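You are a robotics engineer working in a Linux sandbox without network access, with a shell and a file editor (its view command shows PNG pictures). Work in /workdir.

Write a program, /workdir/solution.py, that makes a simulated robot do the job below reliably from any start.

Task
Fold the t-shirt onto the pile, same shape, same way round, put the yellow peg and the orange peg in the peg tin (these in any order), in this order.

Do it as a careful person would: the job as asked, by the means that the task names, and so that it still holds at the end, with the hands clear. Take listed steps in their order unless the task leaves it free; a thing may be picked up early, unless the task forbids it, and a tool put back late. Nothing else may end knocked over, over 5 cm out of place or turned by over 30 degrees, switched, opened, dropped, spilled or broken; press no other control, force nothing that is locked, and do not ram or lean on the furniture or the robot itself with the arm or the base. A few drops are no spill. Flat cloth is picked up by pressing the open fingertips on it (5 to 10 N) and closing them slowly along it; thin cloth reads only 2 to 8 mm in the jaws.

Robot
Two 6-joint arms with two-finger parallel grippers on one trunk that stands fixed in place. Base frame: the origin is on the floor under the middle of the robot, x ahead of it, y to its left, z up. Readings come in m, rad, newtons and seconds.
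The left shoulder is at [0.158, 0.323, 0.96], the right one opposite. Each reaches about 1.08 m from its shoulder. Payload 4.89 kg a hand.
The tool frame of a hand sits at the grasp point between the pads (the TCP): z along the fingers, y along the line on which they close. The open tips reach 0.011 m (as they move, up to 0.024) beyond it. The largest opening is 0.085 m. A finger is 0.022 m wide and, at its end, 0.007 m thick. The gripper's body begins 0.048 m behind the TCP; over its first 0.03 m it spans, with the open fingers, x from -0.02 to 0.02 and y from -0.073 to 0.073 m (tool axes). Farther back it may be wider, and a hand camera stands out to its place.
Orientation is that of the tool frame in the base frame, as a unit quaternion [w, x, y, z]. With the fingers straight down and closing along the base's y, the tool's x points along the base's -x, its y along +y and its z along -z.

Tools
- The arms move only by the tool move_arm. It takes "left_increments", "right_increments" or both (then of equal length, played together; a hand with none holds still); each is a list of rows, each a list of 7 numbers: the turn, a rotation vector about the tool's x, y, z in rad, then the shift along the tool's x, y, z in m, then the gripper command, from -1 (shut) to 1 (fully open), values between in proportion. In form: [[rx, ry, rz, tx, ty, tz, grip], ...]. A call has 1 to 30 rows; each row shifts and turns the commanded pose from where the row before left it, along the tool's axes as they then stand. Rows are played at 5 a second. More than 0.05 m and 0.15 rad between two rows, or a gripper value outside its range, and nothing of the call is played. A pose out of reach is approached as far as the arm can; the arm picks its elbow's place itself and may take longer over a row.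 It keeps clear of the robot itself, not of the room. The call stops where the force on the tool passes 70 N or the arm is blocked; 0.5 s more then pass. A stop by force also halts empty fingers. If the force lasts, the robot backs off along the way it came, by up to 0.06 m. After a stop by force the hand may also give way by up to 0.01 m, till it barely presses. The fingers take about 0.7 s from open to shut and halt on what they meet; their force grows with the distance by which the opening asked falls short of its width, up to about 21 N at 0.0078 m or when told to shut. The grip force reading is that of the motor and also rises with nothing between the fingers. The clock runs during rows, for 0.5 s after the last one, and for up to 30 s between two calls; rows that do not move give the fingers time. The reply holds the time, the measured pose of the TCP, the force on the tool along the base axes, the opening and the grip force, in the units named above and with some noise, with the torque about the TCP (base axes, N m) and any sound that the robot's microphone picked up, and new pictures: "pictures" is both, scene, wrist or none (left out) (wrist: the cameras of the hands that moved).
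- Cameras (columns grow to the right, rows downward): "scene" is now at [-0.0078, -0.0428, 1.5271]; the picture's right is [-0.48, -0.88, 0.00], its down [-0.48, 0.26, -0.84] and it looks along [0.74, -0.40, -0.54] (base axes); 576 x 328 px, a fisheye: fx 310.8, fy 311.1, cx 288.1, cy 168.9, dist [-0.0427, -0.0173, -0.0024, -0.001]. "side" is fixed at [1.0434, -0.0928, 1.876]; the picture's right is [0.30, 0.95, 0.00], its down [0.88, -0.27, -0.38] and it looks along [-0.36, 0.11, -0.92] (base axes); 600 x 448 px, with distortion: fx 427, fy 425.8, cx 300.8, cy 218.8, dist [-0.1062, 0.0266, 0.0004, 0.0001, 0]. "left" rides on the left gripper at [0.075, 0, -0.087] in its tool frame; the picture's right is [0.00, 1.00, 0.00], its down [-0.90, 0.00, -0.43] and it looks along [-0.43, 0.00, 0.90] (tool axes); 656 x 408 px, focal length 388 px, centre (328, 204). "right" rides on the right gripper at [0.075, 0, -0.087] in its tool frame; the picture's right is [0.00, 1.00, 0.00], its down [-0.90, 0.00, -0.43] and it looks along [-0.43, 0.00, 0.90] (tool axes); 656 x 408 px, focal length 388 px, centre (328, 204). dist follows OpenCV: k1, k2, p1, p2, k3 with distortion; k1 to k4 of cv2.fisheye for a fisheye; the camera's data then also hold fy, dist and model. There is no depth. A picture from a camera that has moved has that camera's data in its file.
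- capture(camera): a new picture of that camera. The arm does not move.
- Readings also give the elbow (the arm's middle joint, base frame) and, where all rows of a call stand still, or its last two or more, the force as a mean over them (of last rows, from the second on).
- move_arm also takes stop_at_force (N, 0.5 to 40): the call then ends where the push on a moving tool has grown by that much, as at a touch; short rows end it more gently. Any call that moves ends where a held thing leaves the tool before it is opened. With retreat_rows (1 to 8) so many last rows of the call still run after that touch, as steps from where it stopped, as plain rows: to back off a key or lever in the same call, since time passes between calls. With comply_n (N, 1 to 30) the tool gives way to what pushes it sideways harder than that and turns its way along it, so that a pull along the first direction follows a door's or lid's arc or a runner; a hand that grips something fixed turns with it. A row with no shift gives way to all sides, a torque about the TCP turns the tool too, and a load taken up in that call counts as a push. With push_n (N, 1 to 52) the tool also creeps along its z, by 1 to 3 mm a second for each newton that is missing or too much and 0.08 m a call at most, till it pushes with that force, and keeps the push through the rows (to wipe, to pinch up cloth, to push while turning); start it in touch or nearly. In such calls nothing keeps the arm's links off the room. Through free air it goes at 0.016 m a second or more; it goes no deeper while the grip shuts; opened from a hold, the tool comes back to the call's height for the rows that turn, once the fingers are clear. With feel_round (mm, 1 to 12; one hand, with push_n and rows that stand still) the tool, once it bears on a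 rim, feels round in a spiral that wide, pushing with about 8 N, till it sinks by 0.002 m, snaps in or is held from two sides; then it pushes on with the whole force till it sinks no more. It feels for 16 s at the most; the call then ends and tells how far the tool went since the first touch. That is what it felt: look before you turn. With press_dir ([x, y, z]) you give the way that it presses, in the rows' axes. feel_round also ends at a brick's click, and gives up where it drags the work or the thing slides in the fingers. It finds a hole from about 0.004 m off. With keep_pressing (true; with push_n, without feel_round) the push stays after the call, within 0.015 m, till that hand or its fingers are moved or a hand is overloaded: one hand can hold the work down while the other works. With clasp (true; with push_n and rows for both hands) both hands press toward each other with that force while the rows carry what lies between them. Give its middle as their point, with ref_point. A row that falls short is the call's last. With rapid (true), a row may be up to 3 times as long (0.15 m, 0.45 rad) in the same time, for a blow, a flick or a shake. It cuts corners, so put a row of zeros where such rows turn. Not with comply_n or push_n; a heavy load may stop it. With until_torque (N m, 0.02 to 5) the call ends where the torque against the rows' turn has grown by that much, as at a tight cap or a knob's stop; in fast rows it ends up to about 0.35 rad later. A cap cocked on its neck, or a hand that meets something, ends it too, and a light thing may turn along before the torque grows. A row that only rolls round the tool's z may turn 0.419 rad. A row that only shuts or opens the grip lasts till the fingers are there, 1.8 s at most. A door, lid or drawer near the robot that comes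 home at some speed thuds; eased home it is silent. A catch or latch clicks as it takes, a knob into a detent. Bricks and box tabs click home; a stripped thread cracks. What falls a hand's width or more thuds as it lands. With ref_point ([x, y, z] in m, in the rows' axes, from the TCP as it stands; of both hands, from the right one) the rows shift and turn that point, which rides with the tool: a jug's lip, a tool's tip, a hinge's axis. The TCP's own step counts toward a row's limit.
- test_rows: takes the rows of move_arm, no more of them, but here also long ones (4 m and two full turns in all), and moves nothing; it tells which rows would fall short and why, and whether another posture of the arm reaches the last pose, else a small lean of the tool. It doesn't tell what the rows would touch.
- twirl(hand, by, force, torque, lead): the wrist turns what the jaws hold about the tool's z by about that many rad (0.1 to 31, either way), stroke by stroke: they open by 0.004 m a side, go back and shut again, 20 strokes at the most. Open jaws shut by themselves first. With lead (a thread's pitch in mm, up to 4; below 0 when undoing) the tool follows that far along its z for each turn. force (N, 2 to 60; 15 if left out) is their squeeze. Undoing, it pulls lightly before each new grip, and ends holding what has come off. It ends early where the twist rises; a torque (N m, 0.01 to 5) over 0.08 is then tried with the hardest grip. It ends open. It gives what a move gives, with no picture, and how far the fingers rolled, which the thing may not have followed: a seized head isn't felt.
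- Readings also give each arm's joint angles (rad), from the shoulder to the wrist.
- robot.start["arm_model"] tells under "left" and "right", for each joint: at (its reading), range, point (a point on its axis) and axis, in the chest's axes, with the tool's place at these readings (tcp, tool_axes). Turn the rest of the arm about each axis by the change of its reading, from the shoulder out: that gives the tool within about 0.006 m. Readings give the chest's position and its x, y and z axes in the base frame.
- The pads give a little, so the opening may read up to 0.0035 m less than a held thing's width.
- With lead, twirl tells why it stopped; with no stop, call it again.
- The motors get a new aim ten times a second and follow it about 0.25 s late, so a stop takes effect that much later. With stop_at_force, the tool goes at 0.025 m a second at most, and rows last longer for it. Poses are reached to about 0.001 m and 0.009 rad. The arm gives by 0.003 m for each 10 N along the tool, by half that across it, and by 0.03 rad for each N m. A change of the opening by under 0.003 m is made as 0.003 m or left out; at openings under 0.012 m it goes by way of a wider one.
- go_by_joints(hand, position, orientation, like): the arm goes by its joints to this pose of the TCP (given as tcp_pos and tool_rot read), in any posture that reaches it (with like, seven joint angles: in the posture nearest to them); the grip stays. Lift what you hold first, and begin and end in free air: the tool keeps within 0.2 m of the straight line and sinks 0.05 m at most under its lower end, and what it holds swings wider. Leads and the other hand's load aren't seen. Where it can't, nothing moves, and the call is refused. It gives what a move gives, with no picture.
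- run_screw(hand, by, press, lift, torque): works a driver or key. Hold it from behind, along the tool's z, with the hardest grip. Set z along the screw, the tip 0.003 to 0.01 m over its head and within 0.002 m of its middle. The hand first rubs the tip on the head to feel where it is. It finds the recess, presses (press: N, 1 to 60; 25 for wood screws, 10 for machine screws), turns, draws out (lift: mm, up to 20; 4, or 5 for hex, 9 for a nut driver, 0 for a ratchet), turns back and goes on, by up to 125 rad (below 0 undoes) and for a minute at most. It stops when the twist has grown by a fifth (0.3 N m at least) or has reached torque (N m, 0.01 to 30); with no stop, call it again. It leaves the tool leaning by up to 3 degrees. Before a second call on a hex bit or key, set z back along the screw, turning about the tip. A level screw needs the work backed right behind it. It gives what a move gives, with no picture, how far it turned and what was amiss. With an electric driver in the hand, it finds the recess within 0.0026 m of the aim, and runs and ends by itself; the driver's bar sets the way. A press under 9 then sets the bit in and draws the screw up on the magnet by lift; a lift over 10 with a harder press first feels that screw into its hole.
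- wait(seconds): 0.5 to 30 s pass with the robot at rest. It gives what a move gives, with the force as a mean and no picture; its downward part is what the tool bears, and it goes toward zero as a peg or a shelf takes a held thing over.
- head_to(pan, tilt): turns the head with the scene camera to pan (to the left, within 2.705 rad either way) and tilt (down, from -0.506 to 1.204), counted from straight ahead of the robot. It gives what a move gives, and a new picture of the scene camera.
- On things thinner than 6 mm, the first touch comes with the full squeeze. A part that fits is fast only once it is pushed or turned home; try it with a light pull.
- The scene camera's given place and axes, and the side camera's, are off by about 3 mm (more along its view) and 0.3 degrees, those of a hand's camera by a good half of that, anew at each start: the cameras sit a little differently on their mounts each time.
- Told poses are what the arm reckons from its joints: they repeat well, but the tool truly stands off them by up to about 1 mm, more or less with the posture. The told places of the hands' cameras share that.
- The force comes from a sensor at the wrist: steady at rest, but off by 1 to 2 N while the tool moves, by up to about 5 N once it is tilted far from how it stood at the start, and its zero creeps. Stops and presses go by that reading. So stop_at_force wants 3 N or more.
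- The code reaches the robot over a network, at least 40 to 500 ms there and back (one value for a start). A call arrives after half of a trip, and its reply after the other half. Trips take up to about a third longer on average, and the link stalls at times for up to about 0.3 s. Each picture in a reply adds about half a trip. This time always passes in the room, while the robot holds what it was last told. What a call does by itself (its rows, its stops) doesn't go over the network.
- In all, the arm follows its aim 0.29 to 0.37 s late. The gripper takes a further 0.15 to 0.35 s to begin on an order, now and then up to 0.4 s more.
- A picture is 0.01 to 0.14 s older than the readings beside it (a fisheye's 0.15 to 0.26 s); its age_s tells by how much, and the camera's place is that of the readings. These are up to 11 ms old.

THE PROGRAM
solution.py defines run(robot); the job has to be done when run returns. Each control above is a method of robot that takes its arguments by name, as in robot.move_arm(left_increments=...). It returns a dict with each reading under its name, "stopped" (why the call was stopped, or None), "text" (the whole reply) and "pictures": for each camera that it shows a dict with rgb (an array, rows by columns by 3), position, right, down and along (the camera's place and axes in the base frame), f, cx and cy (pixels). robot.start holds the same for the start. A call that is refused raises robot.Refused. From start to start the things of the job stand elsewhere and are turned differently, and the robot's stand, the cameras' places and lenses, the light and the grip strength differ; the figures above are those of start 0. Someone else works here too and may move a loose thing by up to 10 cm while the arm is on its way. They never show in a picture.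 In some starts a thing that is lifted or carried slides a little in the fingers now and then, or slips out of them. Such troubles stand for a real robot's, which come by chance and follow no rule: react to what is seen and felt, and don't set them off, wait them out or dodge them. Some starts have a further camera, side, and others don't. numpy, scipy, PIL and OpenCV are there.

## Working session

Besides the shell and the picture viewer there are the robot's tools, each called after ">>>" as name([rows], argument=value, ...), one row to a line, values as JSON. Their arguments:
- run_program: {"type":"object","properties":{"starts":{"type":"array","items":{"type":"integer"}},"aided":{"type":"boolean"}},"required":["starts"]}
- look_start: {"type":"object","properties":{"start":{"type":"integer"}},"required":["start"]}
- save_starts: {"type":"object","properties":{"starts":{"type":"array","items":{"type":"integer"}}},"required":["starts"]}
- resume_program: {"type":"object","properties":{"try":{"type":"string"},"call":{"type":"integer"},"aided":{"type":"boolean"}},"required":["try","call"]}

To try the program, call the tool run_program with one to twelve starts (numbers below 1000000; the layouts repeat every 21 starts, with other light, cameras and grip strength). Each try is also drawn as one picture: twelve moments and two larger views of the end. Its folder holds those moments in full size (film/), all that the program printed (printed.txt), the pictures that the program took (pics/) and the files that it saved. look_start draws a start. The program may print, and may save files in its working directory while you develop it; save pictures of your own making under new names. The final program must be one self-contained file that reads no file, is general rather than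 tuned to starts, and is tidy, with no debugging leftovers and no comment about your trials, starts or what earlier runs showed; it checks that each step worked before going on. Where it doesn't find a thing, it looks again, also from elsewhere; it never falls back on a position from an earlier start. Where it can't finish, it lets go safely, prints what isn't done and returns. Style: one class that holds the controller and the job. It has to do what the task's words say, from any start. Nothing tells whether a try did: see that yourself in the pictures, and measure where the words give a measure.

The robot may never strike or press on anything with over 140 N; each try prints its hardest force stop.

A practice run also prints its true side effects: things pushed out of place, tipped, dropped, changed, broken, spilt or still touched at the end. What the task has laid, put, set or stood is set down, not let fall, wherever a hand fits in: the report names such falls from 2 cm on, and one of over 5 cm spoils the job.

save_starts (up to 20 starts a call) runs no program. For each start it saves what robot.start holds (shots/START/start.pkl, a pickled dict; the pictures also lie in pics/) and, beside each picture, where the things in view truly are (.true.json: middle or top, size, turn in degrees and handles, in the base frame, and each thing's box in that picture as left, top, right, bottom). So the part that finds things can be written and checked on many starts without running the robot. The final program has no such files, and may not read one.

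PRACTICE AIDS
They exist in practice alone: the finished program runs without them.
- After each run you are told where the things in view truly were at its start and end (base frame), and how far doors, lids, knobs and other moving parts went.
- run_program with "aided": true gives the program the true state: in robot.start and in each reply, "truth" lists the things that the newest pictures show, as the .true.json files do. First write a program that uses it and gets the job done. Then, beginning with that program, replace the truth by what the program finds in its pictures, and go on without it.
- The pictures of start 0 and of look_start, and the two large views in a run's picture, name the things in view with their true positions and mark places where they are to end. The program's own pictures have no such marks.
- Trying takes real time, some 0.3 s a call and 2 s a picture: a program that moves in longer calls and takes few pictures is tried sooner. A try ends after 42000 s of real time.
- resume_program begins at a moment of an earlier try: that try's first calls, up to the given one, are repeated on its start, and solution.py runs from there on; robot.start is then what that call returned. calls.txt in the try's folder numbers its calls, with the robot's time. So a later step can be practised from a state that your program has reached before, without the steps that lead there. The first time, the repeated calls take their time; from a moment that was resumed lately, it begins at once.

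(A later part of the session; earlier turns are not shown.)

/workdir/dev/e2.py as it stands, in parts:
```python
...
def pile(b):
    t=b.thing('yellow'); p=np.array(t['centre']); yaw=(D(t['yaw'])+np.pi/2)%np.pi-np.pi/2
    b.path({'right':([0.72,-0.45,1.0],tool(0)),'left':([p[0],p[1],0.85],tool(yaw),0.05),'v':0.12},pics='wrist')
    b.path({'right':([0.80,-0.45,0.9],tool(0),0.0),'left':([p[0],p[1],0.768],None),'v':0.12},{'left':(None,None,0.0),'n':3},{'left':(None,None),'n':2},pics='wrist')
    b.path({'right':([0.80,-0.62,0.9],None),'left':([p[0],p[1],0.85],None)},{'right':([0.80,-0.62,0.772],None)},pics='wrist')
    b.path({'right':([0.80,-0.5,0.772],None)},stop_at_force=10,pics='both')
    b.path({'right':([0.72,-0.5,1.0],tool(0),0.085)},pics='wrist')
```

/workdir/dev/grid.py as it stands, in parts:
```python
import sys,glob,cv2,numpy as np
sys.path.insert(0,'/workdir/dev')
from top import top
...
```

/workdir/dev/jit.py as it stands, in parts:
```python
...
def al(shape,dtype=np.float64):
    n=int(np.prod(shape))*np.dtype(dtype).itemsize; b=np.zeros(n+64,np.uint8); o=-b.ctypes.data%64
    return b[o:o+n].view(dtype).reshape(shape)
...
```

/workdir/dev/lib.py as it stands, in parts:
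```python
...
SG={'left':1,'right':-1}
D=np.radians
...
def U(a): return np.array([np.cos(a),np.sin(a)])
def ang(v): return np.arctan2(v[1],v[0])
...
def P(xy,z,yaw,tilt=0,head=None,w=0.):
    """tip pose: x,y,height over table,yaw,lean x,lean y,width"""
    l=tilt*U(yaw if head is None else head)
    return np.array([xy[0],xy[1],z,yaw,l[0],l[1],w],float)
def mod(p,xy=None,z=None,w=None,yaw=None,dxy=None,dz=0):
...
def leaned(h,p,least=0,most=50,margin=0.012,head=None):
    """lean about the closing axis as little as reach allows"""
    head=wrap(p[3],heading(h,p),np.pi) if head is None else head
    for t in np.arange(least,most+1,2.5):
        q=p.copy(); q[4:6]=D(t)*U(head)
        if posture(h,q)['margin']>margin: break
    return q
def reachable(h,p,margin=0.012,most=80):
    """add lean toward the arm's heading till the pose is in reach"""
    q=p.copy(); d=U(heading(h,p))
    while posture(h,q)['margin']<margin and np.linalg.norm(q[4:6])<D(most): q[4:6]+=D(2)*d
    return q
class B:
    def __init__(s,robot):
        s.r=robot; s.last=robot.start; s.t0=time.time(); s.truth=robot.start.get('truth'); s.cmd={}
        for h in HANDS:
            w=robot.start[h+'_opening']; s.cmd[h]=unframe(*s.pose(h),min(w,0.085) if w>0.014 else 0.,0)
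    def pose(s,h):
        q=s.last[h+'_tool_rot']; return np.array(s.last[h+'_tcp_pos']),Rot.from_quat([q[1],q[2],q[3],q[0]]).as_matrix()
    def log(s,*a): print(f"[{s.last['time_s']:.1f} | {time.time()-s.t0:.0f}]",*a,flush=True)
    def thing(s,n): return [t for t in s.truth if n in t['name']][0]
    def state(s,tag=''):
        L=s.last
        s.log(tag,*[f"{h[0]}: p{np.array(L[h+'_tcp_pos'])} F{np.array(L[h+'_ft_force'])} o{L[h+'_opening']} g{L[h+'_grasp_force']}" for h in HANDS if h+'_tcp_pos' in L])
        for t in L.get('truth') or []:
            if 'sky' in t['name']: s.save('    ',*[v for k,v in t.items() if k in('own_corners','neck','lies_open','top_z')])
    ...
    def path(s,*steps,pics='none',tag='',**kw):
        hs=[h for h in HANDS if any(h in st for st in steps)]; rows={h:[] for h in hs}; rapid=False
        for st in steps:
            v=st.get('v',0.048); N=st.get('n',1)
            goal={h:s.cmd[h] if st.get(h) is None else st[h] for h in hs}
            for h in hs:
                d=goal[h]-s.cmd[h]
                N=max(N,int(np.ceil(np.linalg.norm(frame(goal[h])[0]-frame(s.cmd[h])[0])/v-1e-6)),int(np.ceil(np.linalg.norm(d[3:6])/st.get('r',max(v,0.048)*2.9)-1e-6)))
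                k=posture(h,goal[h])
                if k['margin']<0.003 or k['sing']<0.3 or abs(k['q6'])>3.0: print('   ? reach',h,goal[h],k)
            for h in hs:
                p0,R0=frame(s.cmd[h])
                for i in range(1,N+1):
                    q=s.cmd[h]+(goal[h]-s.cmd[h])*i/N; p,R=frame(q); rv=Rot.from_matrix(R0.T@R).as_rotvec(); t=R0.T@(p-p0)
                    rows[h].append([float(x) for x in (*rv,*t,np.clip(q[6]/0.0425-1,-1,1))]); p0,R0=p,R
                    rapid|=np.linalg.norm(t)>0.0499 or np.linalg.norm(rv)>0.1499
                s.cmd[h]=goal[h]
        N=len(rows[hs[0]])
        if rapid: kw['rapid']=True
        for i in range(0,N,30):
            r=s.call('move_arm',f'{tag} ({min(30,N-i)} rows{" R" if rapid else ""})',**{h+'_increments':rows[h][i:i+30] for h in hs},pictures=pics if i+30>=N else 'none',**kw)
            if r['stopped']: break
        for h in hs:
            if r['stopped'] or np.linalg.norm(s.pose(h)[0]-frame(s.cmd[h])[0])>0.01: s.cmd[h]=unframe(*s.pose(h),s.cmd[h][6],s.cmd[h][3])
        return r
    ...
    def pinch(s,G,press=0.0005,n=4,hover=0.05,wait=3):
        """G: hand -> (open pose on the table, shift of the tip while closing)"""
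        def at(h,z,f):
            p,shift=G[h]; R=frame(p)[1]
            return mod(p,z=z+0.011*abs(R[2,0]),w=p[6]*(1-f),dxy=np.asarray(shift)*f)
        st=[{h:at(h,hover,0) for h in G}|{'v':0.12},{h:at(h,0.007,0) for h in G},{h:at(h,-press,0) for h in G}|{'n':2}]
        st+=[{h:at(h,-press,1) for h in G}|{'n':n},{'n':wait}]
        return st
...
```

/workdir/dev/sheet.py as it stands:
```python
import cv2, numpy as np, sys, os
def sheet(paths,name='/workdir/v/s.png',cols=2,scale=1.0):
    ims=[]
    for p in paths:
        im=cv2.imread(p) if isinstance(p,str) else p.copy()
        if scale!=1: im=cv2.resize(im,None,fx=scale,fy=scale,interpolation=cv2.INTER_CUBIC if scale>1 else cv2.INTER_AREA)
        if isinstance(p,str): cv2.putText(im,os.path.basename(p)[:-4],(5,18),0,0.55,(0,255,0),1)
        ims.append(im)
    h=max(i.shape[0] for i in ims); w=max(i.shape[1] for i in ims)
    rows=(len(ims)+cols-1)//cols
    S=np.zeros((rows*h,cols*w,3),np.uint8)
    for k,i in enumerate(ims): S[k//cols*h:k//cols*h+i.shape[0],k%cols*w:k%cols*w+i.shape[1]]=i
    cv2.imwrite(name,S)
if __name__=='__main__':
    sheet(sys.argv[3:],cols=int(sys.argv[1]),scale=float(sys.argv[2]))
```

View /workdir/v/s.png

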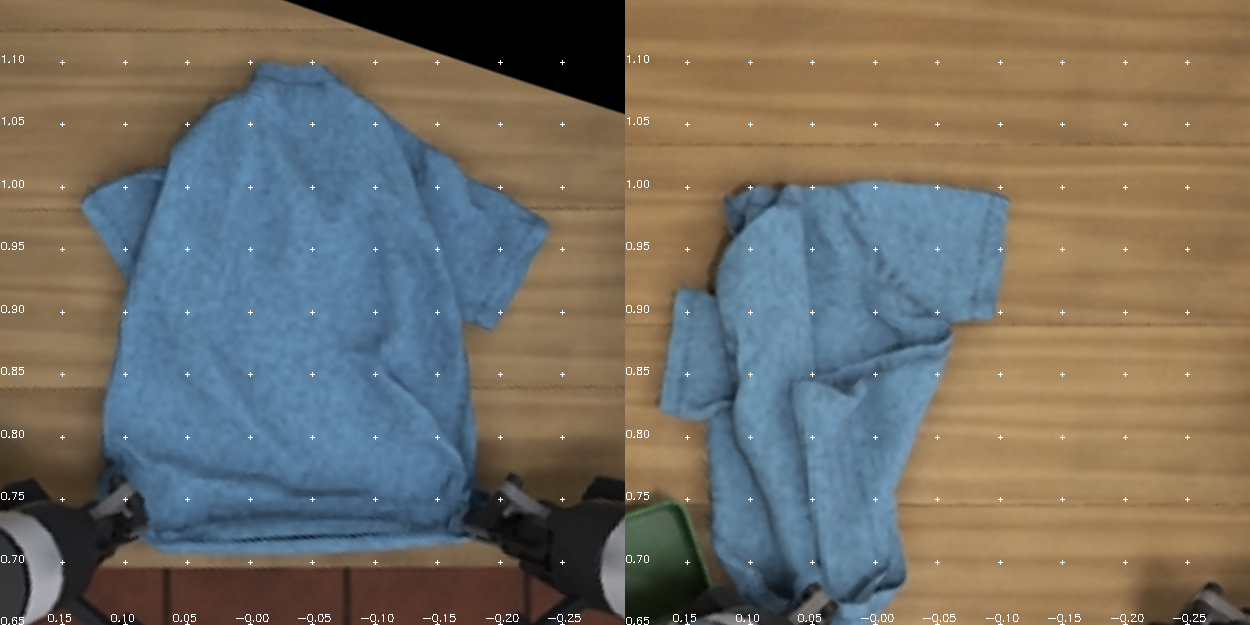

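```bash
cd /workdir; cat > dev/cloth.py <<'E'
import numpy as np, cv2, sys
sys.path.insert(0,'/workdir/dev')
from jit import K, al, V, F, I
from scipy.spatial import Delaunay
from matplotlib.path import Path
E
python3 -c "import matplotlib" 2>&1; cat > dev/cloth.py <<'E'
import numpy as np, cv2, sys
sys.path.insert(0,'/workdir/dev')
from jit import K, al, V, F, I
from scipy.spatial import Delaunay
HW,LEN=0.15,0.43
def mesh(L=0.0125):
    def line(a,b): a,b=np.array(a),np.array(b); n=max(int(round(np.linalg.norm(b-a)/L)),1); return [a+(b-a)*i/n for i in range(n)]
    N,CT,CB,AP,HC=(0.045,0.),(0.22,0.078),(0.183,0.168),(HW,0.158),(HW,LEN)
    uv=[];side=[];tris=[];ids={};neck=[]
    for sd,depth in((1,0.045),(-1,0.014)):
        n=int(round(np.hypot(0.045,depth)*1.1/L)); arc=[np.array([0.045*np.sin(t),depth*np.cos(t)]) for t in np.arange(n)/n*np.pi/2]
        half=[(p,0) for p in arc]+[(p,1) for p in line(N,CT)]+[(p,int(i==0)) for i,p in enumerate(line(CT,CB))]+[(p,1) for p in line(CB,AP)+line(AP,HC)]+[(p,int(i==0)) for i,p in enumerate(line(HC,(0,LEN)))]
        b=half+[(np.array([0,LEN]),0)]+[(p*[-1,1],k) for p,k in half[:0:-1]]
        poly=(np.array([p for p,k in b])*1000).astype(np.float32)
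        rng=np.random.default_rng(sd+1)
        g=[np.array([i*L*0.866,(j+0.5*(i%2))*L])+rng.normal(0,0.08*L,2) for i in range(-30,31) for j in range(50)]
        pts=b+[(p,0) for p in g if cv2.pointPolygonTest(poly,tuple(p*1000),True)>620*L]
        idx=[]
        for p,k in pts:
            key=tuple(np.round(p,5)+0)
            if k and key in ids: idx.append(ids[key]); continue
            if k: ids[key]=len(uv)
            idx.append(len(uv)); uv.append(p); side.append(0 if k else sd)
        Pn=np.array([p for p,k in pts]); idx=np.array(idx)
        for t in Delaunay(Pn).simplices:
            a=Pn[t[1]]-Pn[t[0]];c=Pn[t[2]]-Pn[t[0]];ar=a[0]*c[1]-a[1]*c[0]
            if abs(ar)>0.1*L*L and cv2.pointPolygonTest(poly,tuple(Pn[t].mean(0)*1000),False)>0: tris.append([*idx[t if ar*sd>0 else t[::-1]],sd])
    return np.array(uv),np.array(side),np.array(tris,np.int32)
@K
def broad(x:V,n:int,T:I,nt:int,cen:V,head:I,nxt:I,out:I,R:float,cap:int):
    for i in range(32768): head[i]=-1
    iv=1.0/R
    for t in range(nt):
        c=(x[T[4*t]]+x[T[4*t+1]]+x[T[4*t+2]])*0.3333333
        cen[t]=c
        k=(int(X(c)*iv)&31)+(int(Y(c)*iv)&31)*32+(int(Z(c)*iv)&31)*1024
        nxt[t]=head[k]
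        head[k]=t
    m=0
    for i in range(n):
        p=x[i]
        a=int(X(p)*iv)
        b=int(Y(p)*iv)
        e=int(Z(p)*iv)
        for u in range(a-1,a+2):
            for v in range(b-1,b+2):
                for w in range(e-1,e+2):
                    t=head[(u&31)+(v&31)*32+(w&31)*1024]
                    while t>=0:
                        d=cen[t]-p
                        if dot(d,d)<R*R and T[4*t]!=i and T[4*t+1]!=i and T[4*t+2]!=i and m<cap:
                            out[2*m]=i
                            out[2*m+1]=t
                            m+=1
                        t=nxt[t]
    return m
@K
def narrow(x:V,T:I,nt:int,tn:V,pr:I,np_:int,ci:I,cv:V,R:float,cap:int):
    for t in range(nt):
        a=x[T[4*t]]
        e=x[T[4*t+1]]-a
        f=x[T[4*t+2]]-a
        nn=cross(e,f)
        q=1.0/(dot(nn,nn)+1e-18)
        tn[4*t]=a
        tn[4*t+1]=cross(f,nn)*q
        tn[4*t+2]=cross(nn,e)*q
        tn[4*t+3]=nn*sqrt(q)
    m=0
    for k in range(np_):
        i=pr[2*k]
        t=pr[2*k+1]*4
        d=x[i]-tn[t]
        v=dot(d,tn[t+1])
        w=dot(d,tn[t+2])
        if min(min(v,w),1.0-v-w)<-0.22: continue
        s=dot(d,tn[t+3])
        if abs(s)>R or m>=cap: continue
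        u=max(1.0-v-w,0.0)
        v=max(v,0.0)
        w=max(w,0.0)
        q=1.0/(u+v+w)
        u*=q
        v*=q
        w*=q
        r=x[i]-x[T[t]]*u-x[T[t+1]]*v-x[T[t+2]]*w
        nn=tn[t+3]
        if s<0.0: nn=-nn
        if q<0.999:
            q=sqrt(dot(r,r))+1e-9
            if q>R: continue
            nn=r/q
        ci[4*m]=i
        ci[4*m+1]=T[t]
        ci[4*m+2]=T[t+1]
        ci[4*m+3]=T[t+2]
        cv[3*m]=vec(u,v,w)
        cv[3*m+1]=nn
        cv[3*m+2]=r
        m+=1
    return m
@K
def forces(x:V,v:V,acc:V,n:int,T:I,nt:int,H:I,hp:F,nh:int,drag:float,visc:float,fric:float,yld:float,quad:float,dt:float):
    for i in range(n): acc[i]=vec(0.0,0.0,-9.81)
    for t in range(nt):
        a=T[4*t]
        b=T[4*t+1]
        c=T[4*t+2]
        nn=cross(x[b]-x[a],x[c]-x[a])
        nn=nn/sqrt(dot(nn,nn)+1e-18)
        s=dot(v[a]+v[b]+v[c],nn)*0.3333
        f=nn*(s*abs(s)*drag)
        acc[a]-=f
        acc[b]-=f
        acc[c]-=f
    for k in range(nh):
        a=H[4*k]
        b=H[4*k+1]
        c=H[4*k+2]
        d=H[4*k+3]
        e=x[b]-x[a]
        p=x[c]-x[a]
        r=x[d]-x[a]
        n1=cross(e,p)
        n2=cross(r,e)
        q1=1.0/(dot(n1,n1)+1e-10)
        q2=1.0/(dot(n2,n2)+1e-10)
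        l2=dot(e,e)
        l=sqrt(l2)
        q=sqrt(q1*q2)
        cs=dot(n1,n2)*q
        sn=dot(cross(n2,n1),e)*q/l
        h=sqrt(max(0.5-0.5*cs,0.0))
        th=2.0*h*(1.0+h*h*(0.14+0.43*h*h))
        if sn<0.0: th=-th
        g1=n1*(q1*l)
        g2=n2*(q2*l)
        t1=dot(p,e)/l2
        t2=dot(r,e)/l2
        rate=dot(g1,v[c]-v[a]*(1.0-t1)-v[b]*t1)+dot(g2,v[d]-v[a]*(1.0-t2)-v[b]*t2)
        z=min(max(hp[2*k+1]+rate*dt,-yld),yld)
        hp[2*k+1]=z
        mo=hp[2*k]*(th*(1.0-quad)+sn*quad+rate*visc+z*fric)
        g1*=mo
        g2*=mo
        acc[c]-=g1
        acc[d]-=g2
        acc[a]+=g1*(1.0-t1)+g2*(1.0-t2)
        acc[b]+=g1*t1+g2*t2
@K
def steps(x:V,v:V,xp:V,acc:V,an:V,n:int,E:I,el:F,ne:int,ci:I,cv:V,nc:int,ai:I,av:V,na:int,bi:I,bv:V,nb:int,ns:int,dt:float,h:float,mu:float,ks:float,damp:float):
    for s in range(ns):
        for i in range(n):
            xp[i]=x[i]
            x[i]+=(v[i]*damp+acc[i]*dt)*dt
        for k in range(na):
            a=ai[4*k]
            b=ai[4*k+1]
            c=ai[4*k+2]
            w=av[4*k]
            av[4*k+1]+=av[4*k+2]*dt
            r=av[4*k+1]-x[a]*X(w)-x[b]*Y(w)-x[c]*Z(w)
            if ai[4*k+3]==1: r=av[4*k+3]*max(dot(r,av[4*k+3]),0.0)
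            r=r*(0.25/dot(w,w))
            x[a]+=r*X(w)
            x[b]+=r*Y(w)
            x[c]+=r*Z(w)
        for k in range(ne):
            a=E[2*k]
            b=E[2*k+1]
            d=x[b]-x[a]
            q=(1.0-el[k]/sqrt(dot(d,d)))*ks
            d*=q
            x[a]+=d
            x[b]-=d
        for k in range(nc):
            i=ci[4*k]
            a=ci[4*k+1]
            b=ci[4*k+2]
            c=ci[4*k+3]
            w=cv[3*k]
            r=x[i]-x[a]*X(w)-x[b]*Y(w)-x[c]*Z(w)
            nn=cv[3*k+1]
            q=(h-dot(r,nn))*0.4
            if q>0.0:
                d=cv[3*k+2]-r
                d-=nn*dot(d,nn)
                f=min(mu*q/sqrt(dot(d,d)+1e-20),0.4)
                d=nn*q+d*f
                if f<0.4: cv[3*k+2]=r+d*2.5
                d=d/(1.0+dot(w,w))
                x[i]+=d
                x[a]-=d*X(w)
                x[b]-=d*Y(w)
                x[c]-=d*Z(w)
            else: cv[3*k+2]=r
        for k in range(nb):
            i=bi[2*k]
            nn=bv[4*k]
            bv[4*k+1]+=bv[4*k+2]*dt
            w=bv[4*k+3]
            q=min(dot(bv[4*k+1]-x[i],nn),Y(w))
            j=bi[2*k+1]
            an[j]+=bv[4*k+2]*dt
            if q>0.0:
                d=an[j]-x[i]
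                d-=nn*dot(d,nn)
                x[i]+=nn*q+d*min(X(w)*q/sqrt(dot(d,d)+1e-20),1.0)
            an[j]=x[i]
        for i in range(n): v[i]=(x[i]-xp[i])/dt
@K
def boxes(x:V,n:int,B:V,nbx:int,skip:I,bi:I,bv:V,an:V,R:float):
    m=0
    for b in range(nbx):
        o=B[8*b]
        hs=B[8*b+4]
        w=B[8*b+7]
        for i in range(n):
            d=x[i]-o
            l=vec(dot(d,B[8*b+1]),dot(d,B[8*b+2]),dot(d,B[8*b+3]))
            e=l-min(max(l,-hs),hs)
            q=dot(e,e)
            if q>(R+Z(w))*(R+Z(w)) or (b>=2 and skip[i]==1): continue
            if q<1e-14:
                g=hs-abs(l)
                if X(g)<Y(g) and X(g)<Z(g): e=vec(X(l),0.0,0.0)
                elif Y(g)<Z(g): e=vec(0.0,Y(l),0.0)
                else: e=vec(0.0,0.0,Z(l))
                e=e/sqrt(dot(e,e)+1e-20)
                q=-min(min(X(g),Y(g)),Z(g))
            else:
                q=sqrt(q)
                e=e/q
            nn=B[8*b+1]*X(e)+B[8*b+2]*Y(e)+B[8*b+3]*Z(e)
            bv[4*m]=nn
            bv[4*m+1]=x[i]+nn*(Z(w)-q)
            bv[4*m+2]=B[8*b+5]+cross(B[8*b+6],d)
            bv[4*m+3]=w
            bi[2*m]=i
            bi[2*m+1]=m
            an[m]=x[i]
            m+=1
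    return m
@K
def raster(p:V,T:I,nt:int,col:V,W:int,Hh:int,zb:F,out:V,ids:I):
    for t in range(nt):
        a=p[T[4*t]]
        b=p[T[4*t+1]]
        c=p[T[4*t+2]]
        ar=Z(cross(b-a,c-a))
        if abs(ar)<1e-9 or min(min(Z(a),Z(b)),Z(c))<0.01: continue
        lo=max(min(min(a,b),c),0.0)
        hi=min(max(max(a,b),c),vec(W-1,Hh-1,0.0))
        for y in range(int(Y(lo)),int(Y(hi))+1):
            for x in range(int(X(lo)),int(X(hi))+1):
                q=vec(x,y,0.0)
                u=Z(cross(b-q,c-q))/ar
                v=Z(cross(c-q,a-q))/ar
                w=1.0-u-v
                if min(min(u,v),w)>=0.0:
                    z=Z(a*u+b*v+c*w)
                    if z<zb[y*W+x]:
                        zb[y*W+x]=z
                        out[y*W+x]=col[T[4*t]]*u+col[T[4*t+1]]*v+col[T[4*t+2]]*w
                        ids[y*W+x]=t
class Cloth:
    def __init__(s,ell=0.013,mu=0.5,mut=0.5,h=0.0025,drag=0.5,fric=0.5,quad=0.,seam=0.0,ks=0.5,L=0.0125):
        s.uv,s.side,s.T=mesh(L); s.n=n=len(s.uv); s.par=dict(mu=mu,mut=mut,h=h,drag=drag,fric=fric,quad=quad,ks=ks); s.L=L
        ed={}
        for t in s.T:
            for k in range(3): ed.setdefault((min(t[k],t[(k+1)%3]),max(t[k],t[(k+1)%3])),[]).append((t[k],t[(k+1)%3],t[(k+2)%3],t[3]))
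        E=np.array(list(ed),np.int32); s.E=np.ascontiguousarray(E[np.random.default_rng(0).permutation(len(E))]); s.el=np.linalg.norm(s.uv[s.E[:,0]]-s.uv[s.E[:,1]],axis=1)
        ar=lambda a,b,c:abs(np.linalg.det([s.uv[b]-s.uv[a],s.uv[c]-s.uv[a]]))/2
        s.area=sum(ar(*t[:3]) for t in s.T); H=[];hp=[]
        for v in ed.values():
            if len(v)<2 or v[0][3]!=v[1][3] and not seam: continue
            a,b,c,_=v[0]; d=v[1][2]; H.append((a,b,c,d))
            hp.append((9.81*ell**3*n/s.area*np.sum((s.uv[a]-s.uv[b])**2)/(ar(a,b,c)+ar(a,b,d))*(1 if v[0][3]==v[1][3] else seam),0))
        s.H=np.array(H,np.int32); s.hp=np.array(hp); s.x,s.v,s.xp,s.acc=(al((n,4)) for _ in range(4)); nt=len(s.T)
        s.cen=al((nt,4)); s.tn=al((4*nt,4)); s.head=np.zeros(32768,np.int32); s.nxt=np.zeros(nt,np.int32); s.pr=np.zeros(2*500000,np.int32)
        s.ci=np.zeros(4*80000,np.int32); s.cv=al((3*80000,4)); s.bi=np.zeros(2*10*n,np.int32); s.bv=al((40*n,4)); s.an=al((10*n,4)); s.skip=np.zeros(n,np.int32); s.xb=None; s.k=0
    def find(s,u,v,side=0): return int(np.argmin(np.linalg.norm(s.uv-[u,v],axis=1)+(s.side*side<0)))
    def flat(s,xy,a,up,z=0.7413):
        """collar top at xy, collar pointing along a; up=1: front up"""
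        f=np.array([np.cos(a),np.sin(a)]); l=np.array([-f[1],f[0]])
        s.x[:,:2]=xy-s.uv[:,1:]*f+s.uv[:,:1]*l*up; s.x[:,2]=z+s.par['h']*(0.5+0.5*s.side*up); s.v[:]=0; s.xb=None
    def step(s,B,ai,av,dt=0.002,ns=8):
        p=s.par; nt=len(s.T); R=p['h']+0.002
        if s.xb is None or s.k%16==0 or s.k%2==0 and np.abs(s.x-s.xb).max()>0.006:
            s.np=broad(s.x,s.n,s.T,nt,s.cen,s.head,s.nxt,s.pr,s.L*0.72+0.006,500000); s.xb=s.x.copy()
        s.k+=1
        s.nc=narrow(s.x,s.T,nt,s.tn,s.pr,s.np,s.ci,s.cv,R,80000); nb=boxes(s.x,s.n,B,len(B)//8,s.skip,s.bi,s.bv,s.an,0.004)
        for _ in range(2):
            forces(s.x,s.v,s.acc,s.n,s.T,nt,s.H,s.hp,len(s.H),p['drag']*0.6/0.15/6,0.001,p['fric'],0.15,p['quad'],dt/2)
            steps(s.x,s.v,s.xp,s.acc,s.an,s.n,s.E,s.el,len(s.E),s.ci,s.cv,s.nc,ai,av,len(ai),s.bi,s.bv,nb,ns//2,dt/ns,p['h'],p['mu'],p['ks'],1-0.5*dt/ns)
    def draw(s,proj,W,Hh,look):
        x=s.x[:,:3]; T=s.T; fn=np.cross(x[T[:,1]]-x[T[:,0]],x[T[:,2]]-x[T[:,0]]); fn/=np.linalg.norm(fn,axis=1,keepdims=True)+1e-12
        vn=np.zeros((s.n,3)); f2=fn*np.sign(fn@-np.array(look))[:,None]
        for k in range(3): np.add.at(vn,T[:,k],f2)
        vn/=np.linalg.norm(vn,axis=1,keepdims=True)+1e-12
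        li=-np.array(look)+[0.35,0.45,0.3]; li/=np.linalg.norm(li); col=al((s.n,4)); col[:,:2]=s.uv; col[:,2]=0.35+0.65*np.clip(vn@li,0,1)
        p=al((s.n,4)); p[:,:3]=proj(x); zb=np.full(W*Hh,1e3); out=al((W*Hh,4)); ids=np.full(W*Hh,-1,np.int32)
        raster(p,T,len(T),col,W,Hh,zb,out,ids); out=out.reshape(Hh,W,4); ids=ids.reshape(Hh,W); zb=zb.reshape(Hh,W)
        front=T[ids,3]>0; im=np.where(front[...,None],[235,180,110.],[190,170,140.]); u,v=out[...,0],out[...,1]
        im[front&(np.hypot(u,v-0.15)<0.02)]=(60,200,240); im[np.hypot(u/0.058,v/np.where(front,0.058,0.027))<1]=(200,90,160); im[v>LEN-0.01]=(120,190,130); im[(abs(u)>HW+0.003)]*=[0.9,0.9,1.25]
        im=im*out[...,2:3]; z=np.where(ids>=0,zb,zb[ids>=0].max()+0.01 if (ids>=0).any() else 1); im*=np.clip(1-60*np.maximum(z-cv2.GaussianBlur(z,(0,0),2.5),0),0.5,1)[...,None]
        return np.clip(im,0,255).astype(np.uint8),ids>=0,zb,ids
E
cat > dev/simrobot.py <<'E'
import numpy as np, cv2, pickle, time, sys
sys.path.insert(0,'/workdir/dev')
from cloth import *
from scipy.spatial.transform import Rotation as Rot
HANDS=('left','right'); ZT=0.74
def ext(w): return 0.024-(0.0572-np.sqrt(0.0572**2-(max(w/2-0.005,0))**2))
class Hand:
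    def __init__(s,p,R): s.cp,s.cR,s.cw=np.array(p,float),R,0.085; s.p,s.R,s.w=s.cp.copy(),R,0.085; s.p1=s.p.copy(); s.R1=R; s.att=[]; s.mode=None; s.gap=0; s.lift=0; s.cool=0; s.dw=0
class Sim:
    class Refused(Exception): pass
    def __init__(s,edge=0.6,pile=(0.85,-0.45,0),**k):
        s.c=Cloth(**k); s.edge=edge; s.pile=list(pile); s.t=0; R=Rot.from_quat([0,1,0,0]); s.h={'left':Hand((0.55,0.3,1.05),R),'right':Hand((0.55,-0.3,1.05),R)}; s.shots=[]; s.prev=None; s.film=None
    @property
    def start(s): return s.rep()
    def support(s,p):
        d=p[:2]-s.pile[:2]; a=s.pile[2]; l=np.array([d[0]*np.cos(a)+d[1]*np.sin(a),-d[0]*np.sin(a)+d[1]*np.cos(a)])
        return ZT+0.042 if abs(l[0])<0.1145 and abs(l[1])<0.0945 else ZT if p[0]>s.edge else 0
    def under(s,p,top):
        x=s.c.x; T=s.c.T; a,b,c=(x[T[:,k],:2]-p[:2] for k in range(3)); cr=lambda a,b:a[:,0]*b[:,1]-a[:,1]*b[:,0]
        w=np.c_[cr(b,c),cr(c,a),cr(a,b)]; w/=w.sum(1,keepdims=True)+1e-18; k=np.where(w.min(1)>=0)[0]; z=(x[T[k,:3],2]*w[k]).sum(1); o=np.argsort(z)
        return [(T[k[i],:3],w[k[i]]) for i in o if z[i]<top]
    def grip(s,H):
        R=H.R.as_matrix(); tip=H.p+ext(H.w)*R[:,2]; sup=s.support(tip); hh=s.c.par['h']; x=s.c.x[:,:3]; H.cool-=0.02
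        low=tip[2]-0.011*abs(R[2,0])-(H.w/2+0.007)*abs(R[2,1])
        if H.mode is None and H.cool<0 and low<sup+0.035 and H.w>0.02:
            n=max(len(s.under(tip+R[:,1]*g*(H.w/2+0.004),sup+0.07)) for g in(1,-1)); H.lift=max(sup+n*hh+0.003-low,0) if n else 0
            if H.cw<H.w-0.002 and low<sup+0.004+0.0015*n:
                H.mode='closing'; H.att=[]; H.sup=sup; nl=[]
                for g in(1,-1):
                    m=0
                    for dx in(-0.007,0.007):
                        q=tip+R[:,1]*g*(H.w/2+0.0035)+R[:,0]*dx; hits=s.under(q,sup+0.07); m=max(m,len(hits))
                        for i,(t,w) in enumerate(hits): H.att.append([t,w,g,dx,sup+(i+0.5)*hh])
                    nl.append(m)
                l=(x-tip)@R; e=(x[s.c.E[:,0]]+x[s.c.E[:,1]])/2; l=np.r_[l,(e-tip)@R]; ii=np.r_[np.c_[np.arange(s.c.n),np.arange(s.c.n)],s.c.E]
                d=np.r_[x,e]-tip; fx=np.cross(R[:,1],[0,0,1])
                H.mid=ii[(abs(d@fx)<0.011)&(abs(l[:,1])<H.w/2)&(d[:,2]<0.07)]; H.gap=max(sum(nl),2)*hh*0.9 if len(H.mid) else 0; H.nl=nl
                s.c.skip[:]=0
        elif H.mode!='closing': H.lift*=0.8
        if H.mode=='closing':
            if H.w<=H.gap+0.0005:
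                l=(x-tip)@R; k=np.unique(H.mid[H.mid[:,0]==H.mid[:,1]]); k=k[abs(l[k,0])<0.016]
                k=np.union1d(k,[t[np.argmax(w)] for t,w,*_ in H.att if l[t[np.argmax(w)],2]<-0.003]).astype(int)
                H.mode='held' if len(k) else None; H.k=k; H.loc=(x[k]-H.p)@R; H.att=[]; H.w0=H.w
        if H.mode and H.cw>H.gap+0.004 and H.cw>H.w+0.001: H.mode=None; H.gap=0; H.cool=0.8; H.att=[]
    def tick(s):
        """20 ms"""
        c=s.c; rows=[]; B=np.zeros((8,8,4)); hh=c.par['h']; x=c.x[:,:3]; c.skip[:]=0
        def box(k,o,R,hs,mu,r,cap=0.01): B[k,0,:3]=o; B[k,1:4,:3]=R.T; B[k,4,:3]=hs; B[k,7,:3]=mu,cap,r
        box(0,(s.edge+0.5,0,ZT-0.025),np.eye(3),(0.495,1,0.02),c.par['mut'],0.005+hh/2)
        box(1,(*s.pile[:2],ZT+0.011),Rot.from_rotvec([0,0,s.pile[2]]).as_matrix(),(0.1085,0.0885,0.025),0.7,0.006+hh/2)
        for j,H in enumerate(s.h.values()):
            p0,R0,w0=H.p.copy(),H.R,H.w
            H.p1+=(H.cp-H.p1)*0.18; H.p+=(H.p1-H.p)*0.18; H.R1=H.R1*Rot.from_rotvec((H.R1.inv()*H.cR).as_rotvec()*0.18); H.R=H.R*Rot.from_rotvec((H.R.inv()*H.R1).as_rotvec()*0.18)
            H.w=max(H.w+np.clip((H.cw-H.w)*0.1,-0.0024,0.0024),H.gap)
            s.grip(H); R=H.R.as_matrix(); Ro=R0.as_matrix(); tip=H.p+ext(H.w)*R[:,2]; tip0=p0+ext(w0)*Ro[:,2]
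            up=np.array([0,0,H.lift])
            for g in(0,1): box(2+3*j+g,tip0+up+Ro[:,1]*(1-2*g)*(w0/2+0.005)-Ro[:,2]*0.032,Ro,(0.009,0.001,0.028),0.6,0.005,0.0001)
            box(4+3*j,p0+up-Ro[:,2]*0.13,Ro,(0.025,0.04,0.07),0.4,0.01,0.0001)
            for k in range(2+3*j,5+3*j): B[k,5,:3]=(tip-tip0)/0.02; B[k,6,:3]=(H.R*R0.inv()).as_rotvec()/0.02; B[k,5,:3]+=np.cross(B[k,6,:3],B[k,0,:3]-tip0)
            if H.mode: c.skip[np.linalg.norm(x-tip+R[:,2]*0.008,axis=1)<(0.022+H.w/2)]=1
            if H.mode=='closing':
                for t,w,g,dx,z in H.att:
                    a,b=[q+M[:,1]*g*(ww/2+0.0035)+M[:,0]*dx for q,M,ww in((tip0,Ro,w0),(tip,R,H.w))]; a[2]=b[2]=z+max(tip[2]-H.sup-0.008,0)
                    cur=w@x[t]; a=cur+np.clip(a-cur,-0.002,0.002); b=a+np.clip(b-a,-0.003,0.003)
                    rows.append(((*t,0),w,a,(b-a)/0.02,(0,0,0)))
                for a,b in H.mid:
                    y=((x[a]+x[b])/2-tip)@R[:,1]; g=1 if y>0 else -1
                    rows.append(((a,b,b,1),(0.5,0.5,0) if a!=b else (1,0,0),tip0+Ro[:,1]*g*w0/2,(tip-tip0+R[:,1]*g*(H.w-w0)/2)/0.02,-g*R[:,1]))
                k=np.unique(H.mid); c.v[k,2]+=0.3*(x[k,2]<H.sup+0.012)
            if H.mode=='held':
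                a=p0+H.loc@Ro.T; b=H.p+H.loc@R.T
                for i,k in enumerate(H.k): rows.append(((k,k,k,0),(1,0,0),a[i],(b[i]-a[i])/0.02,(0,0,0)))
        ai=np.array([r[0] for r in rows],np.int32).reshape(-1,4); av=al((max(len(rows),1),4,4))
        if rows: av[:,:,:3]=[r[1:] for r in rows]
        Bf=al((64,4)); Bf[:]=B.reshape(64,4); s.t+=0.02
        if not rows and np.abs(c.v).max()<0.004 and all(np.linalg.norm(x-H.p,axis=1).min()>0.07 for H in s.h.values()) and c.k>20: return
        for _ in range(10): c.step(Bf,ai,av); Bf[::8]+=Bf[5::8]*0.002
    def run(s,T):
        for _ in range(int(round(T/0.02))): s.tick()
    def rep(s):
        c=s.c; x=c.x[:,:3]; r={'time_s':s.t,'stopped':None,'text':'taken','pictures':{}}
        for h,H in s.h.items():
            q=H.R.as_quat(); r|={h+'_tcp_pos':H.p.tolist(),h+'_tool_rot':[q[3],*q[:3]],h+'_ft_force':[0,0,0],h+'_opening':round(H.w*(0.45 if H.mode else 1),4),h+'_grasp_force':0}
        f=lambda u,v,sd=0:np.round(x[c.find(u,v,sd)],3).tolist()
        r['truth']=[dict(name='sky',own_corners=[f(HW,LEN),f(-HW,LEN),f(-0.22,0.078),f(0.22,0.078)],neck=f(0,0,-1),top_z=round(x[:,2].max(),3))]
        return r
    def move_arm(s,**k):
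        rows={h:k[h+'_increments'] for h in HANDS if k.get(h+'_increments')}
        for i in range(len(next(iter(rows.values())))):
            st={h:(s.h[h].cp.copy(),s.h[h].cR,s.h[h].cw) for h in rows}
            for j in range(1,11):
                for h in rows:
                    r=np.array(rows[h][i]); p,R,w=st[h]; H=s.h[h]; H.cp=p+R.apply(r[3:6])*j/10; H.cR=R*Rot.from_rotvec(r[:3]*j/10); H.cw=w+((r[6]+1)*0.0425-w)*j/10
                s.tick()
        s.run(0.7); return s.rep()
    def wait(s,seconds): s.run(seconds); return s.rep()
    def head_to(s,**k): return s.rep()
    def capture(s,camera): r=s.rep(); r['pictures'][camera]=None; return r
    def shot(s,tag='',kind='top',c=None,size=0.52,n=360):
        x=s.c.x[:,:3]; c=(x.min(0)+x.max(0))/2 if c is None else np.array(c); k=n/size
        A={'top':[[0,-1,0],[-1,0,0],[0,0,-1]],'front':[[0,-1,0],[-0.45,0,-0.893],[0.893,0,-0.45]],'side':[[1,0,0],[0,-0.3,-0.954],[0,0.954,-0.3]],'below':[[0,1,0],[-1,0,0],[0,0,1]]}[kind]; A=np.array(A,float)
        pj=lambda p:(np.asarray(p)-c)@A.T*[k,k,1]+[n/2,n/2,2]; pt=lambda p:tuple(int(v) for v in pj(p)[:2])
        im,m,z,_=s.c.draw(pj,n,n,A[2]); bg=np.full((n,n,3),40,np.uint8)
        cv2.fillPoly(bg,[np.array([pt(p) for p in((s.edge,-1,ZT),(s.edge,1,ZT),(2,1,ZT),(2,-1,ZT))])],(70,100,125))
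        a=s.pile[2]; f=np.array([np.cos(a),np.sin(a),0]); l=np.array([-f[1],f[0],0]); pl=np.array([pt(np.array([*s.pile[:2],ZT+0.042])+i*0.1145*f+j*0.0945*l) for i,j in((1,1),(1,-1),(-1,-1),(-1,1))]); cv2.fillPoly(bg,[pl],(50,50,150))
        im=np.where(m[...,None],im,bg)
        if kind=='top':
            cv2.polylines(im,[pl],True,(50,50,220),1)
            for u in np.arange(0.4,1.3,0.05):
                for v in np.arange(-0.7,0.5,0.05): cv2.circle(im,pt((u,v,ZT)),0,(255,255,255))
                if round(u*20)%2==0: cv2.putText(im,f'{u:.1f}',(0,pt((u,0,ZT))[1]+4),0,0.35,(255,255,255))
        for H in s.h.values():
            R=H.R.as_matrix(); tip=H.p+ext(H.w)*R[:,2]
            for g in(1,-1): q=tip+R[:,1]*g*(H.w/2+0.003); cv2.line(im,pt(q),pt(q-R[:,2]*0.06),(0,0,0) if not H.mode else (0,140,0),2)
        cv2.putText(im,f'{tag} z{x[:,2].max()-ZT:.3f}',(25,12),0,0.42,(0,255,0)); s.shots.append(im); return im
    def save(s,f): pickle.dump((s.c.x.copy(),s.c.v.copy(),s.c.hp.copy(),s.h,s.t,s.pile),open(f,'wb'))
    def load(s,f): x,v,hp,s.h,s.t,s.pile=pickle.load(open(f,'rb')); s.c.x[:]=x; s.c.v[:]=v; s.c.hp[:,1]=hp[:,1]; s.c.xb=None
E
cat > dev/t1.py <<'E'
import sys; sys.path.insert(0,'/workdir/dev')
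from simrobot import *; from sheet import sheet
exec(open('/workdir/dev/lib.py').read())
kw=eval('dict('+(sys.argv[2] if len(sys.argv)>2 else '')+')')
edge,yc=0.7,-0.04
r=Sim(edge=0.55,pile=(0.93,-0.41,0),**kw); print(r.c.n,len(r.c.T),len(r.c.H)); r.c.flat((0.56,yc),np.pi,1); r.run(0.3)
b=B(r); b.state=lambda t='':b.log(t,r.c.nc,[(H.mode,len(getattr(H,'k',[]))) for H in r.h.values()])
two=lambda f,**k:{h:f(h,SG[h]) for h in HANDS}|k
def look(x,y,z,pre=(),tag='look'):
    b.path(*pre,{'left':P((edge-0.02,yc+0.36),0.22,0,w=0.085),'right':reachable('right',P((x,y),z,0,w=0.085)),'v':0.13},tag=tag); r.shot(tag)
    return np.array(b.thing('sky')['own_corners'])[:,:2],np.array(b.thing('sky')['neck'][:2])
c,neck=look(edge+0.08,yc,0.4)
H={'left':c[1],'right':c[0]}; e=ang(H['left']-H['right'])-np.pi/2; G={}
for h in HANDS:
    out=e+SG[h]*D(45); G[h]=(leaned(h,P(H[h]-0.025*U(out),0,e+SG[h]*D(135),w=0.045)),-0.018*U(out))
half=0.135
hold=lambda x,z,yaw=100,t=35,hd=60,**k:two(lambda h,g:reachable(h,P((x,yc+g*half),z,g*D(yaw),D(t),-g*D(hd)),margin=0.008),**k)
b.path(*b.pinch(G),two(lambda h,g:reachable(h,mod(G[h][0],z=0.12,w=0,dxy=G[h][1]-[0.03,0])),v=0.06),hold(0.8,0.49,t=55,hd=35,v=0.08),{'n':2}); r.shot('hang','front'); r.edge=edge
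b.path(hold(edge-0.08,0.49,t=55,hd=35,v=0.1),hold(1.0,0.45,t=55,hd=35,v=0.14),hold(0.92,0.27,t=55,hd=35,v=0.12),hold(edge+0.1,0.1,60,30,80,v=0.07),hold(edge+0.04,0.02,45,25,90)); r.shot('lay')
fin=lambda u,z,yaw,w=0,**k:two(lambda h,g:P((edge+0.04,yc+g*u),z,g*D(yaw),D(30),-g*D(90),w),**k)
c,neck=look(edge+0.16,yc,0.42,[fin(0.1,0.05,0,r=0.3),fin(0.05,0.025,-45,r=0.3),fin(0.05,0.028,-45,0.025,n=2),{'n':1},fin(0.09,0.11,-45,0.025)],'corners in')
mid=(c[0]+c[1])/2; mid[1]=yc; ax=(neck-mid)/np.linalg.norm(neck-mid); e=ang(ax); lf=U(e+np.pi/2); G={}; T={}
for h,k in (('left',3),('right',2)):
    if (c[k][1]-yc)*SG[h]<0: k=5-k
    g=SG[h]; p=c[k]-0.035*ax-g*0.03*lf; u=g*(p-neck)@lf
    G[h]=(leaned(h,P(p,0,e,w=0.045),most=35),-g*0.018*lf); q=p+G[h][1]; u-=0.018
    T[h]=[reachable(h,P(q-g*lf*f*2*(u-0.088),z,e,D(20)),most=45) for f,z in((0.2,0.05),(0.6,0.065),(1,0.02))]
    T[h]+=[mod(T[h][-1],w=0.03,dz=0.003),reachable(h,mod(T[h][-1],w=0.03,dz=0.1,dxy=(-0.05,g*0.03)))]
b.path(*b.pinch(G)); L,R=T['left'],T['right']
c,neck=look(edge+0.16,yc,0.42,[{'left':L[0]},{'left':L[1]},{'left':L[2]},{'left':L[3],'n':2},{'n':1},{'left':L[4],'v':0.06},
   {'left':P((edge+0.1,yc+0.3),0.15,0,w=0.03),'right':R[0],'v':0.13},{'right':R[1]},{'right':R[2]},{'right':R[3],'n':2},{'n':1},{'right':R[4],'v':0.06}],'sleeves')
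mid=(c[0]+c[1])/2; ax=(neck-mid)/np.linalg.norm(neck-mid); e=ang(ax); Lg=(neck-mid)@ax
hp=lambda s_,z,w=0:reachable('right',P(mid+s_*ax,z,e+D(90),0,w=w))
b.path(*b.pinch({'right':(hp(0.015,0,0.05),0.02*ax)})); drag=max(neck[0]-0.93,0); S_=lambda s_,z,w=0,**k:{'right':hp(s_,z,w)}|k; end=Lg-drag-0.04
look(0.74,yc,0.3,[S_(0.035-drag,0.015),S_(0.1-drag,0.09),S_(0.22-drag,0.13),S_(end-0.05,0.07),S_(end,0.025),S_(end,0.028,0.03,n=2),{'n':1},S_(end-0.03,0.12,0.03,v=0.06)],'fold D')
cv2.imwrite(f'/workdir/v/{sys.argv[1]}.png',np.hstack(r.shots[1:]))
E
export OMP_NUM_THREADS=1 OPENBLAS_NUM_THREADS=1; time timeout 500 python3 dev/t1.py a
```

```text
Traceback (most recent call last):
  File "<string>", line 1, in <module>
    import matplotlib
ModuleNotFoundError: No module named 'matplotlib'
1994 3892 5708
[1.6 | 2] move_arm look (3 rows R) 9816 [(None, 0), (None, 0)]
[7.7 | 11] move_arm  (27 rows R) 2534 [('held', 12), ('held', 13)]
[11.4 | 14] move_arm  (15 rows R) 2392 [('held', 12), ('held', 13)]
[14.9 | 18] move_arm corners in (14 rows R) 6401 [(None, 12), (None, 13)]
[18.4 | 23] move_arm  (14 rows R) 5855 [('held', 14), ('held', 15)]
[24.3 | 29] move_arm sleeves (26 rows R) 3730 [(None, 14), (None, 15)]
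[28.2 | 34] move_arm  (16 rows R) 3622 [(None, 14), ('held', 26)]
[33.5 | 40] move_arm fold D (23 rows R) 2244 [(None, 14), (None, 26)]
real	0m40.948s
user	0m40.762s
sys	0m0.102s
```

View /workdir/v/a.png

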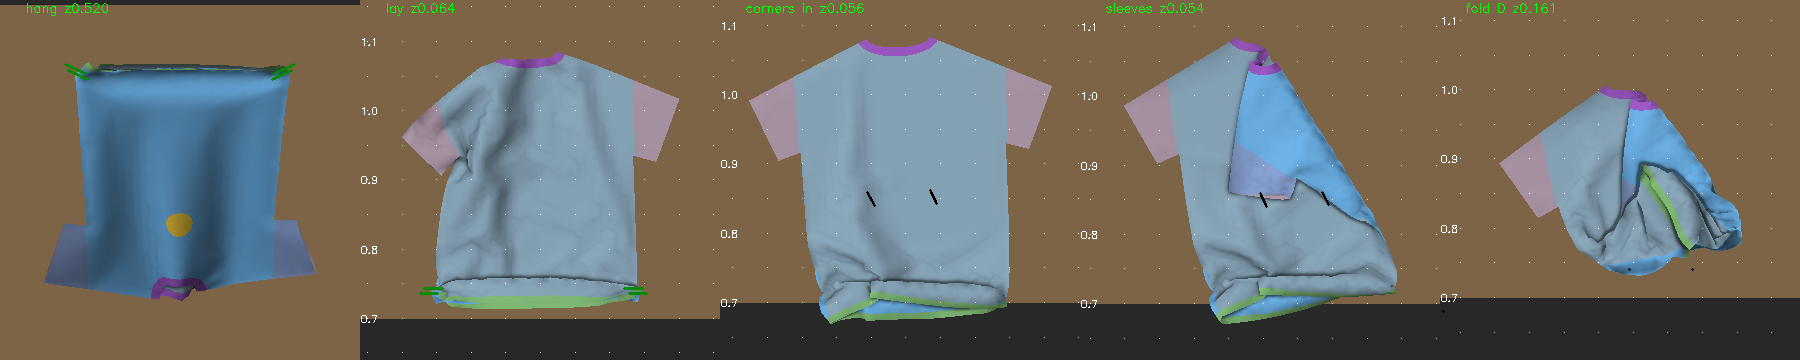

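```bash
cd /workdir; python3 - <<'E'
s=open('dev/cloth.py').read()
s=s.replace("ks:float,damp:float):","ks:float,kc:float,damp:float):").replace("""            q=(1.0-el[k]/sqrt(dot(d,d)))*ks
""","""            q=1.0-el[k]/sqrt(dot(d,d))
            q=max(q,0.0)*ks+min(q,0.0)*kc+min(q+0.15,0.0)*0.2
""").replace("p['ks'],1-","p['ks'],p['kc'],1-").replace("ks=0.5,L=","ks=0.5,kc=0.01,L=").replace("ks=ks)","ks=ks,kc=kc)")
open('dev/cloth.py','w').write(s)
E
cat > dev/many.sh <<'E'
#!/bin/bash
# many.sh script "args1" "args2" ... -> v/s.png
export OMP_NUM_THREADS=1 OPENBLAS_NUM_THREADS=1; cd /workdir; sc=$1; shift; rm -f v/m[0-9]*.png; i=0
for a in "$@"; do printf 'm%02d\0%s\0' $i "$a"; i=$((i+1)); done | xargs -0 -n2 -P2 sh -c "timeout 560 python3 dev/$sc \"\$0\" \"\$1\" > v/\$0.txt 2>&1 || tail -4 v/\$0.txt"
python3 dev/sheet.py ${COLS:-1} ${SC:-1} v/m[0-9]*.png
E
chmod +x dev/many.sh; time dev/many.sh t1.py "ell=0.009,mu=0.8,mut=0.6,kc=0.01,h=0.002" "ell=0.009,mu=0.8,mut=0.6,kc=0.003,ks=0.2,h=0.002" "ell=0.012,mu=0.8,mut=0.6,kc=0.003,quad=1,h=0.002" "ell=0.007,mu=0.8,mut=0.6,kc=0.003,fric=3,h=0.002"
```

```text
real	1m51.798s
user	3m37.775s
sys	0m0.399s
```

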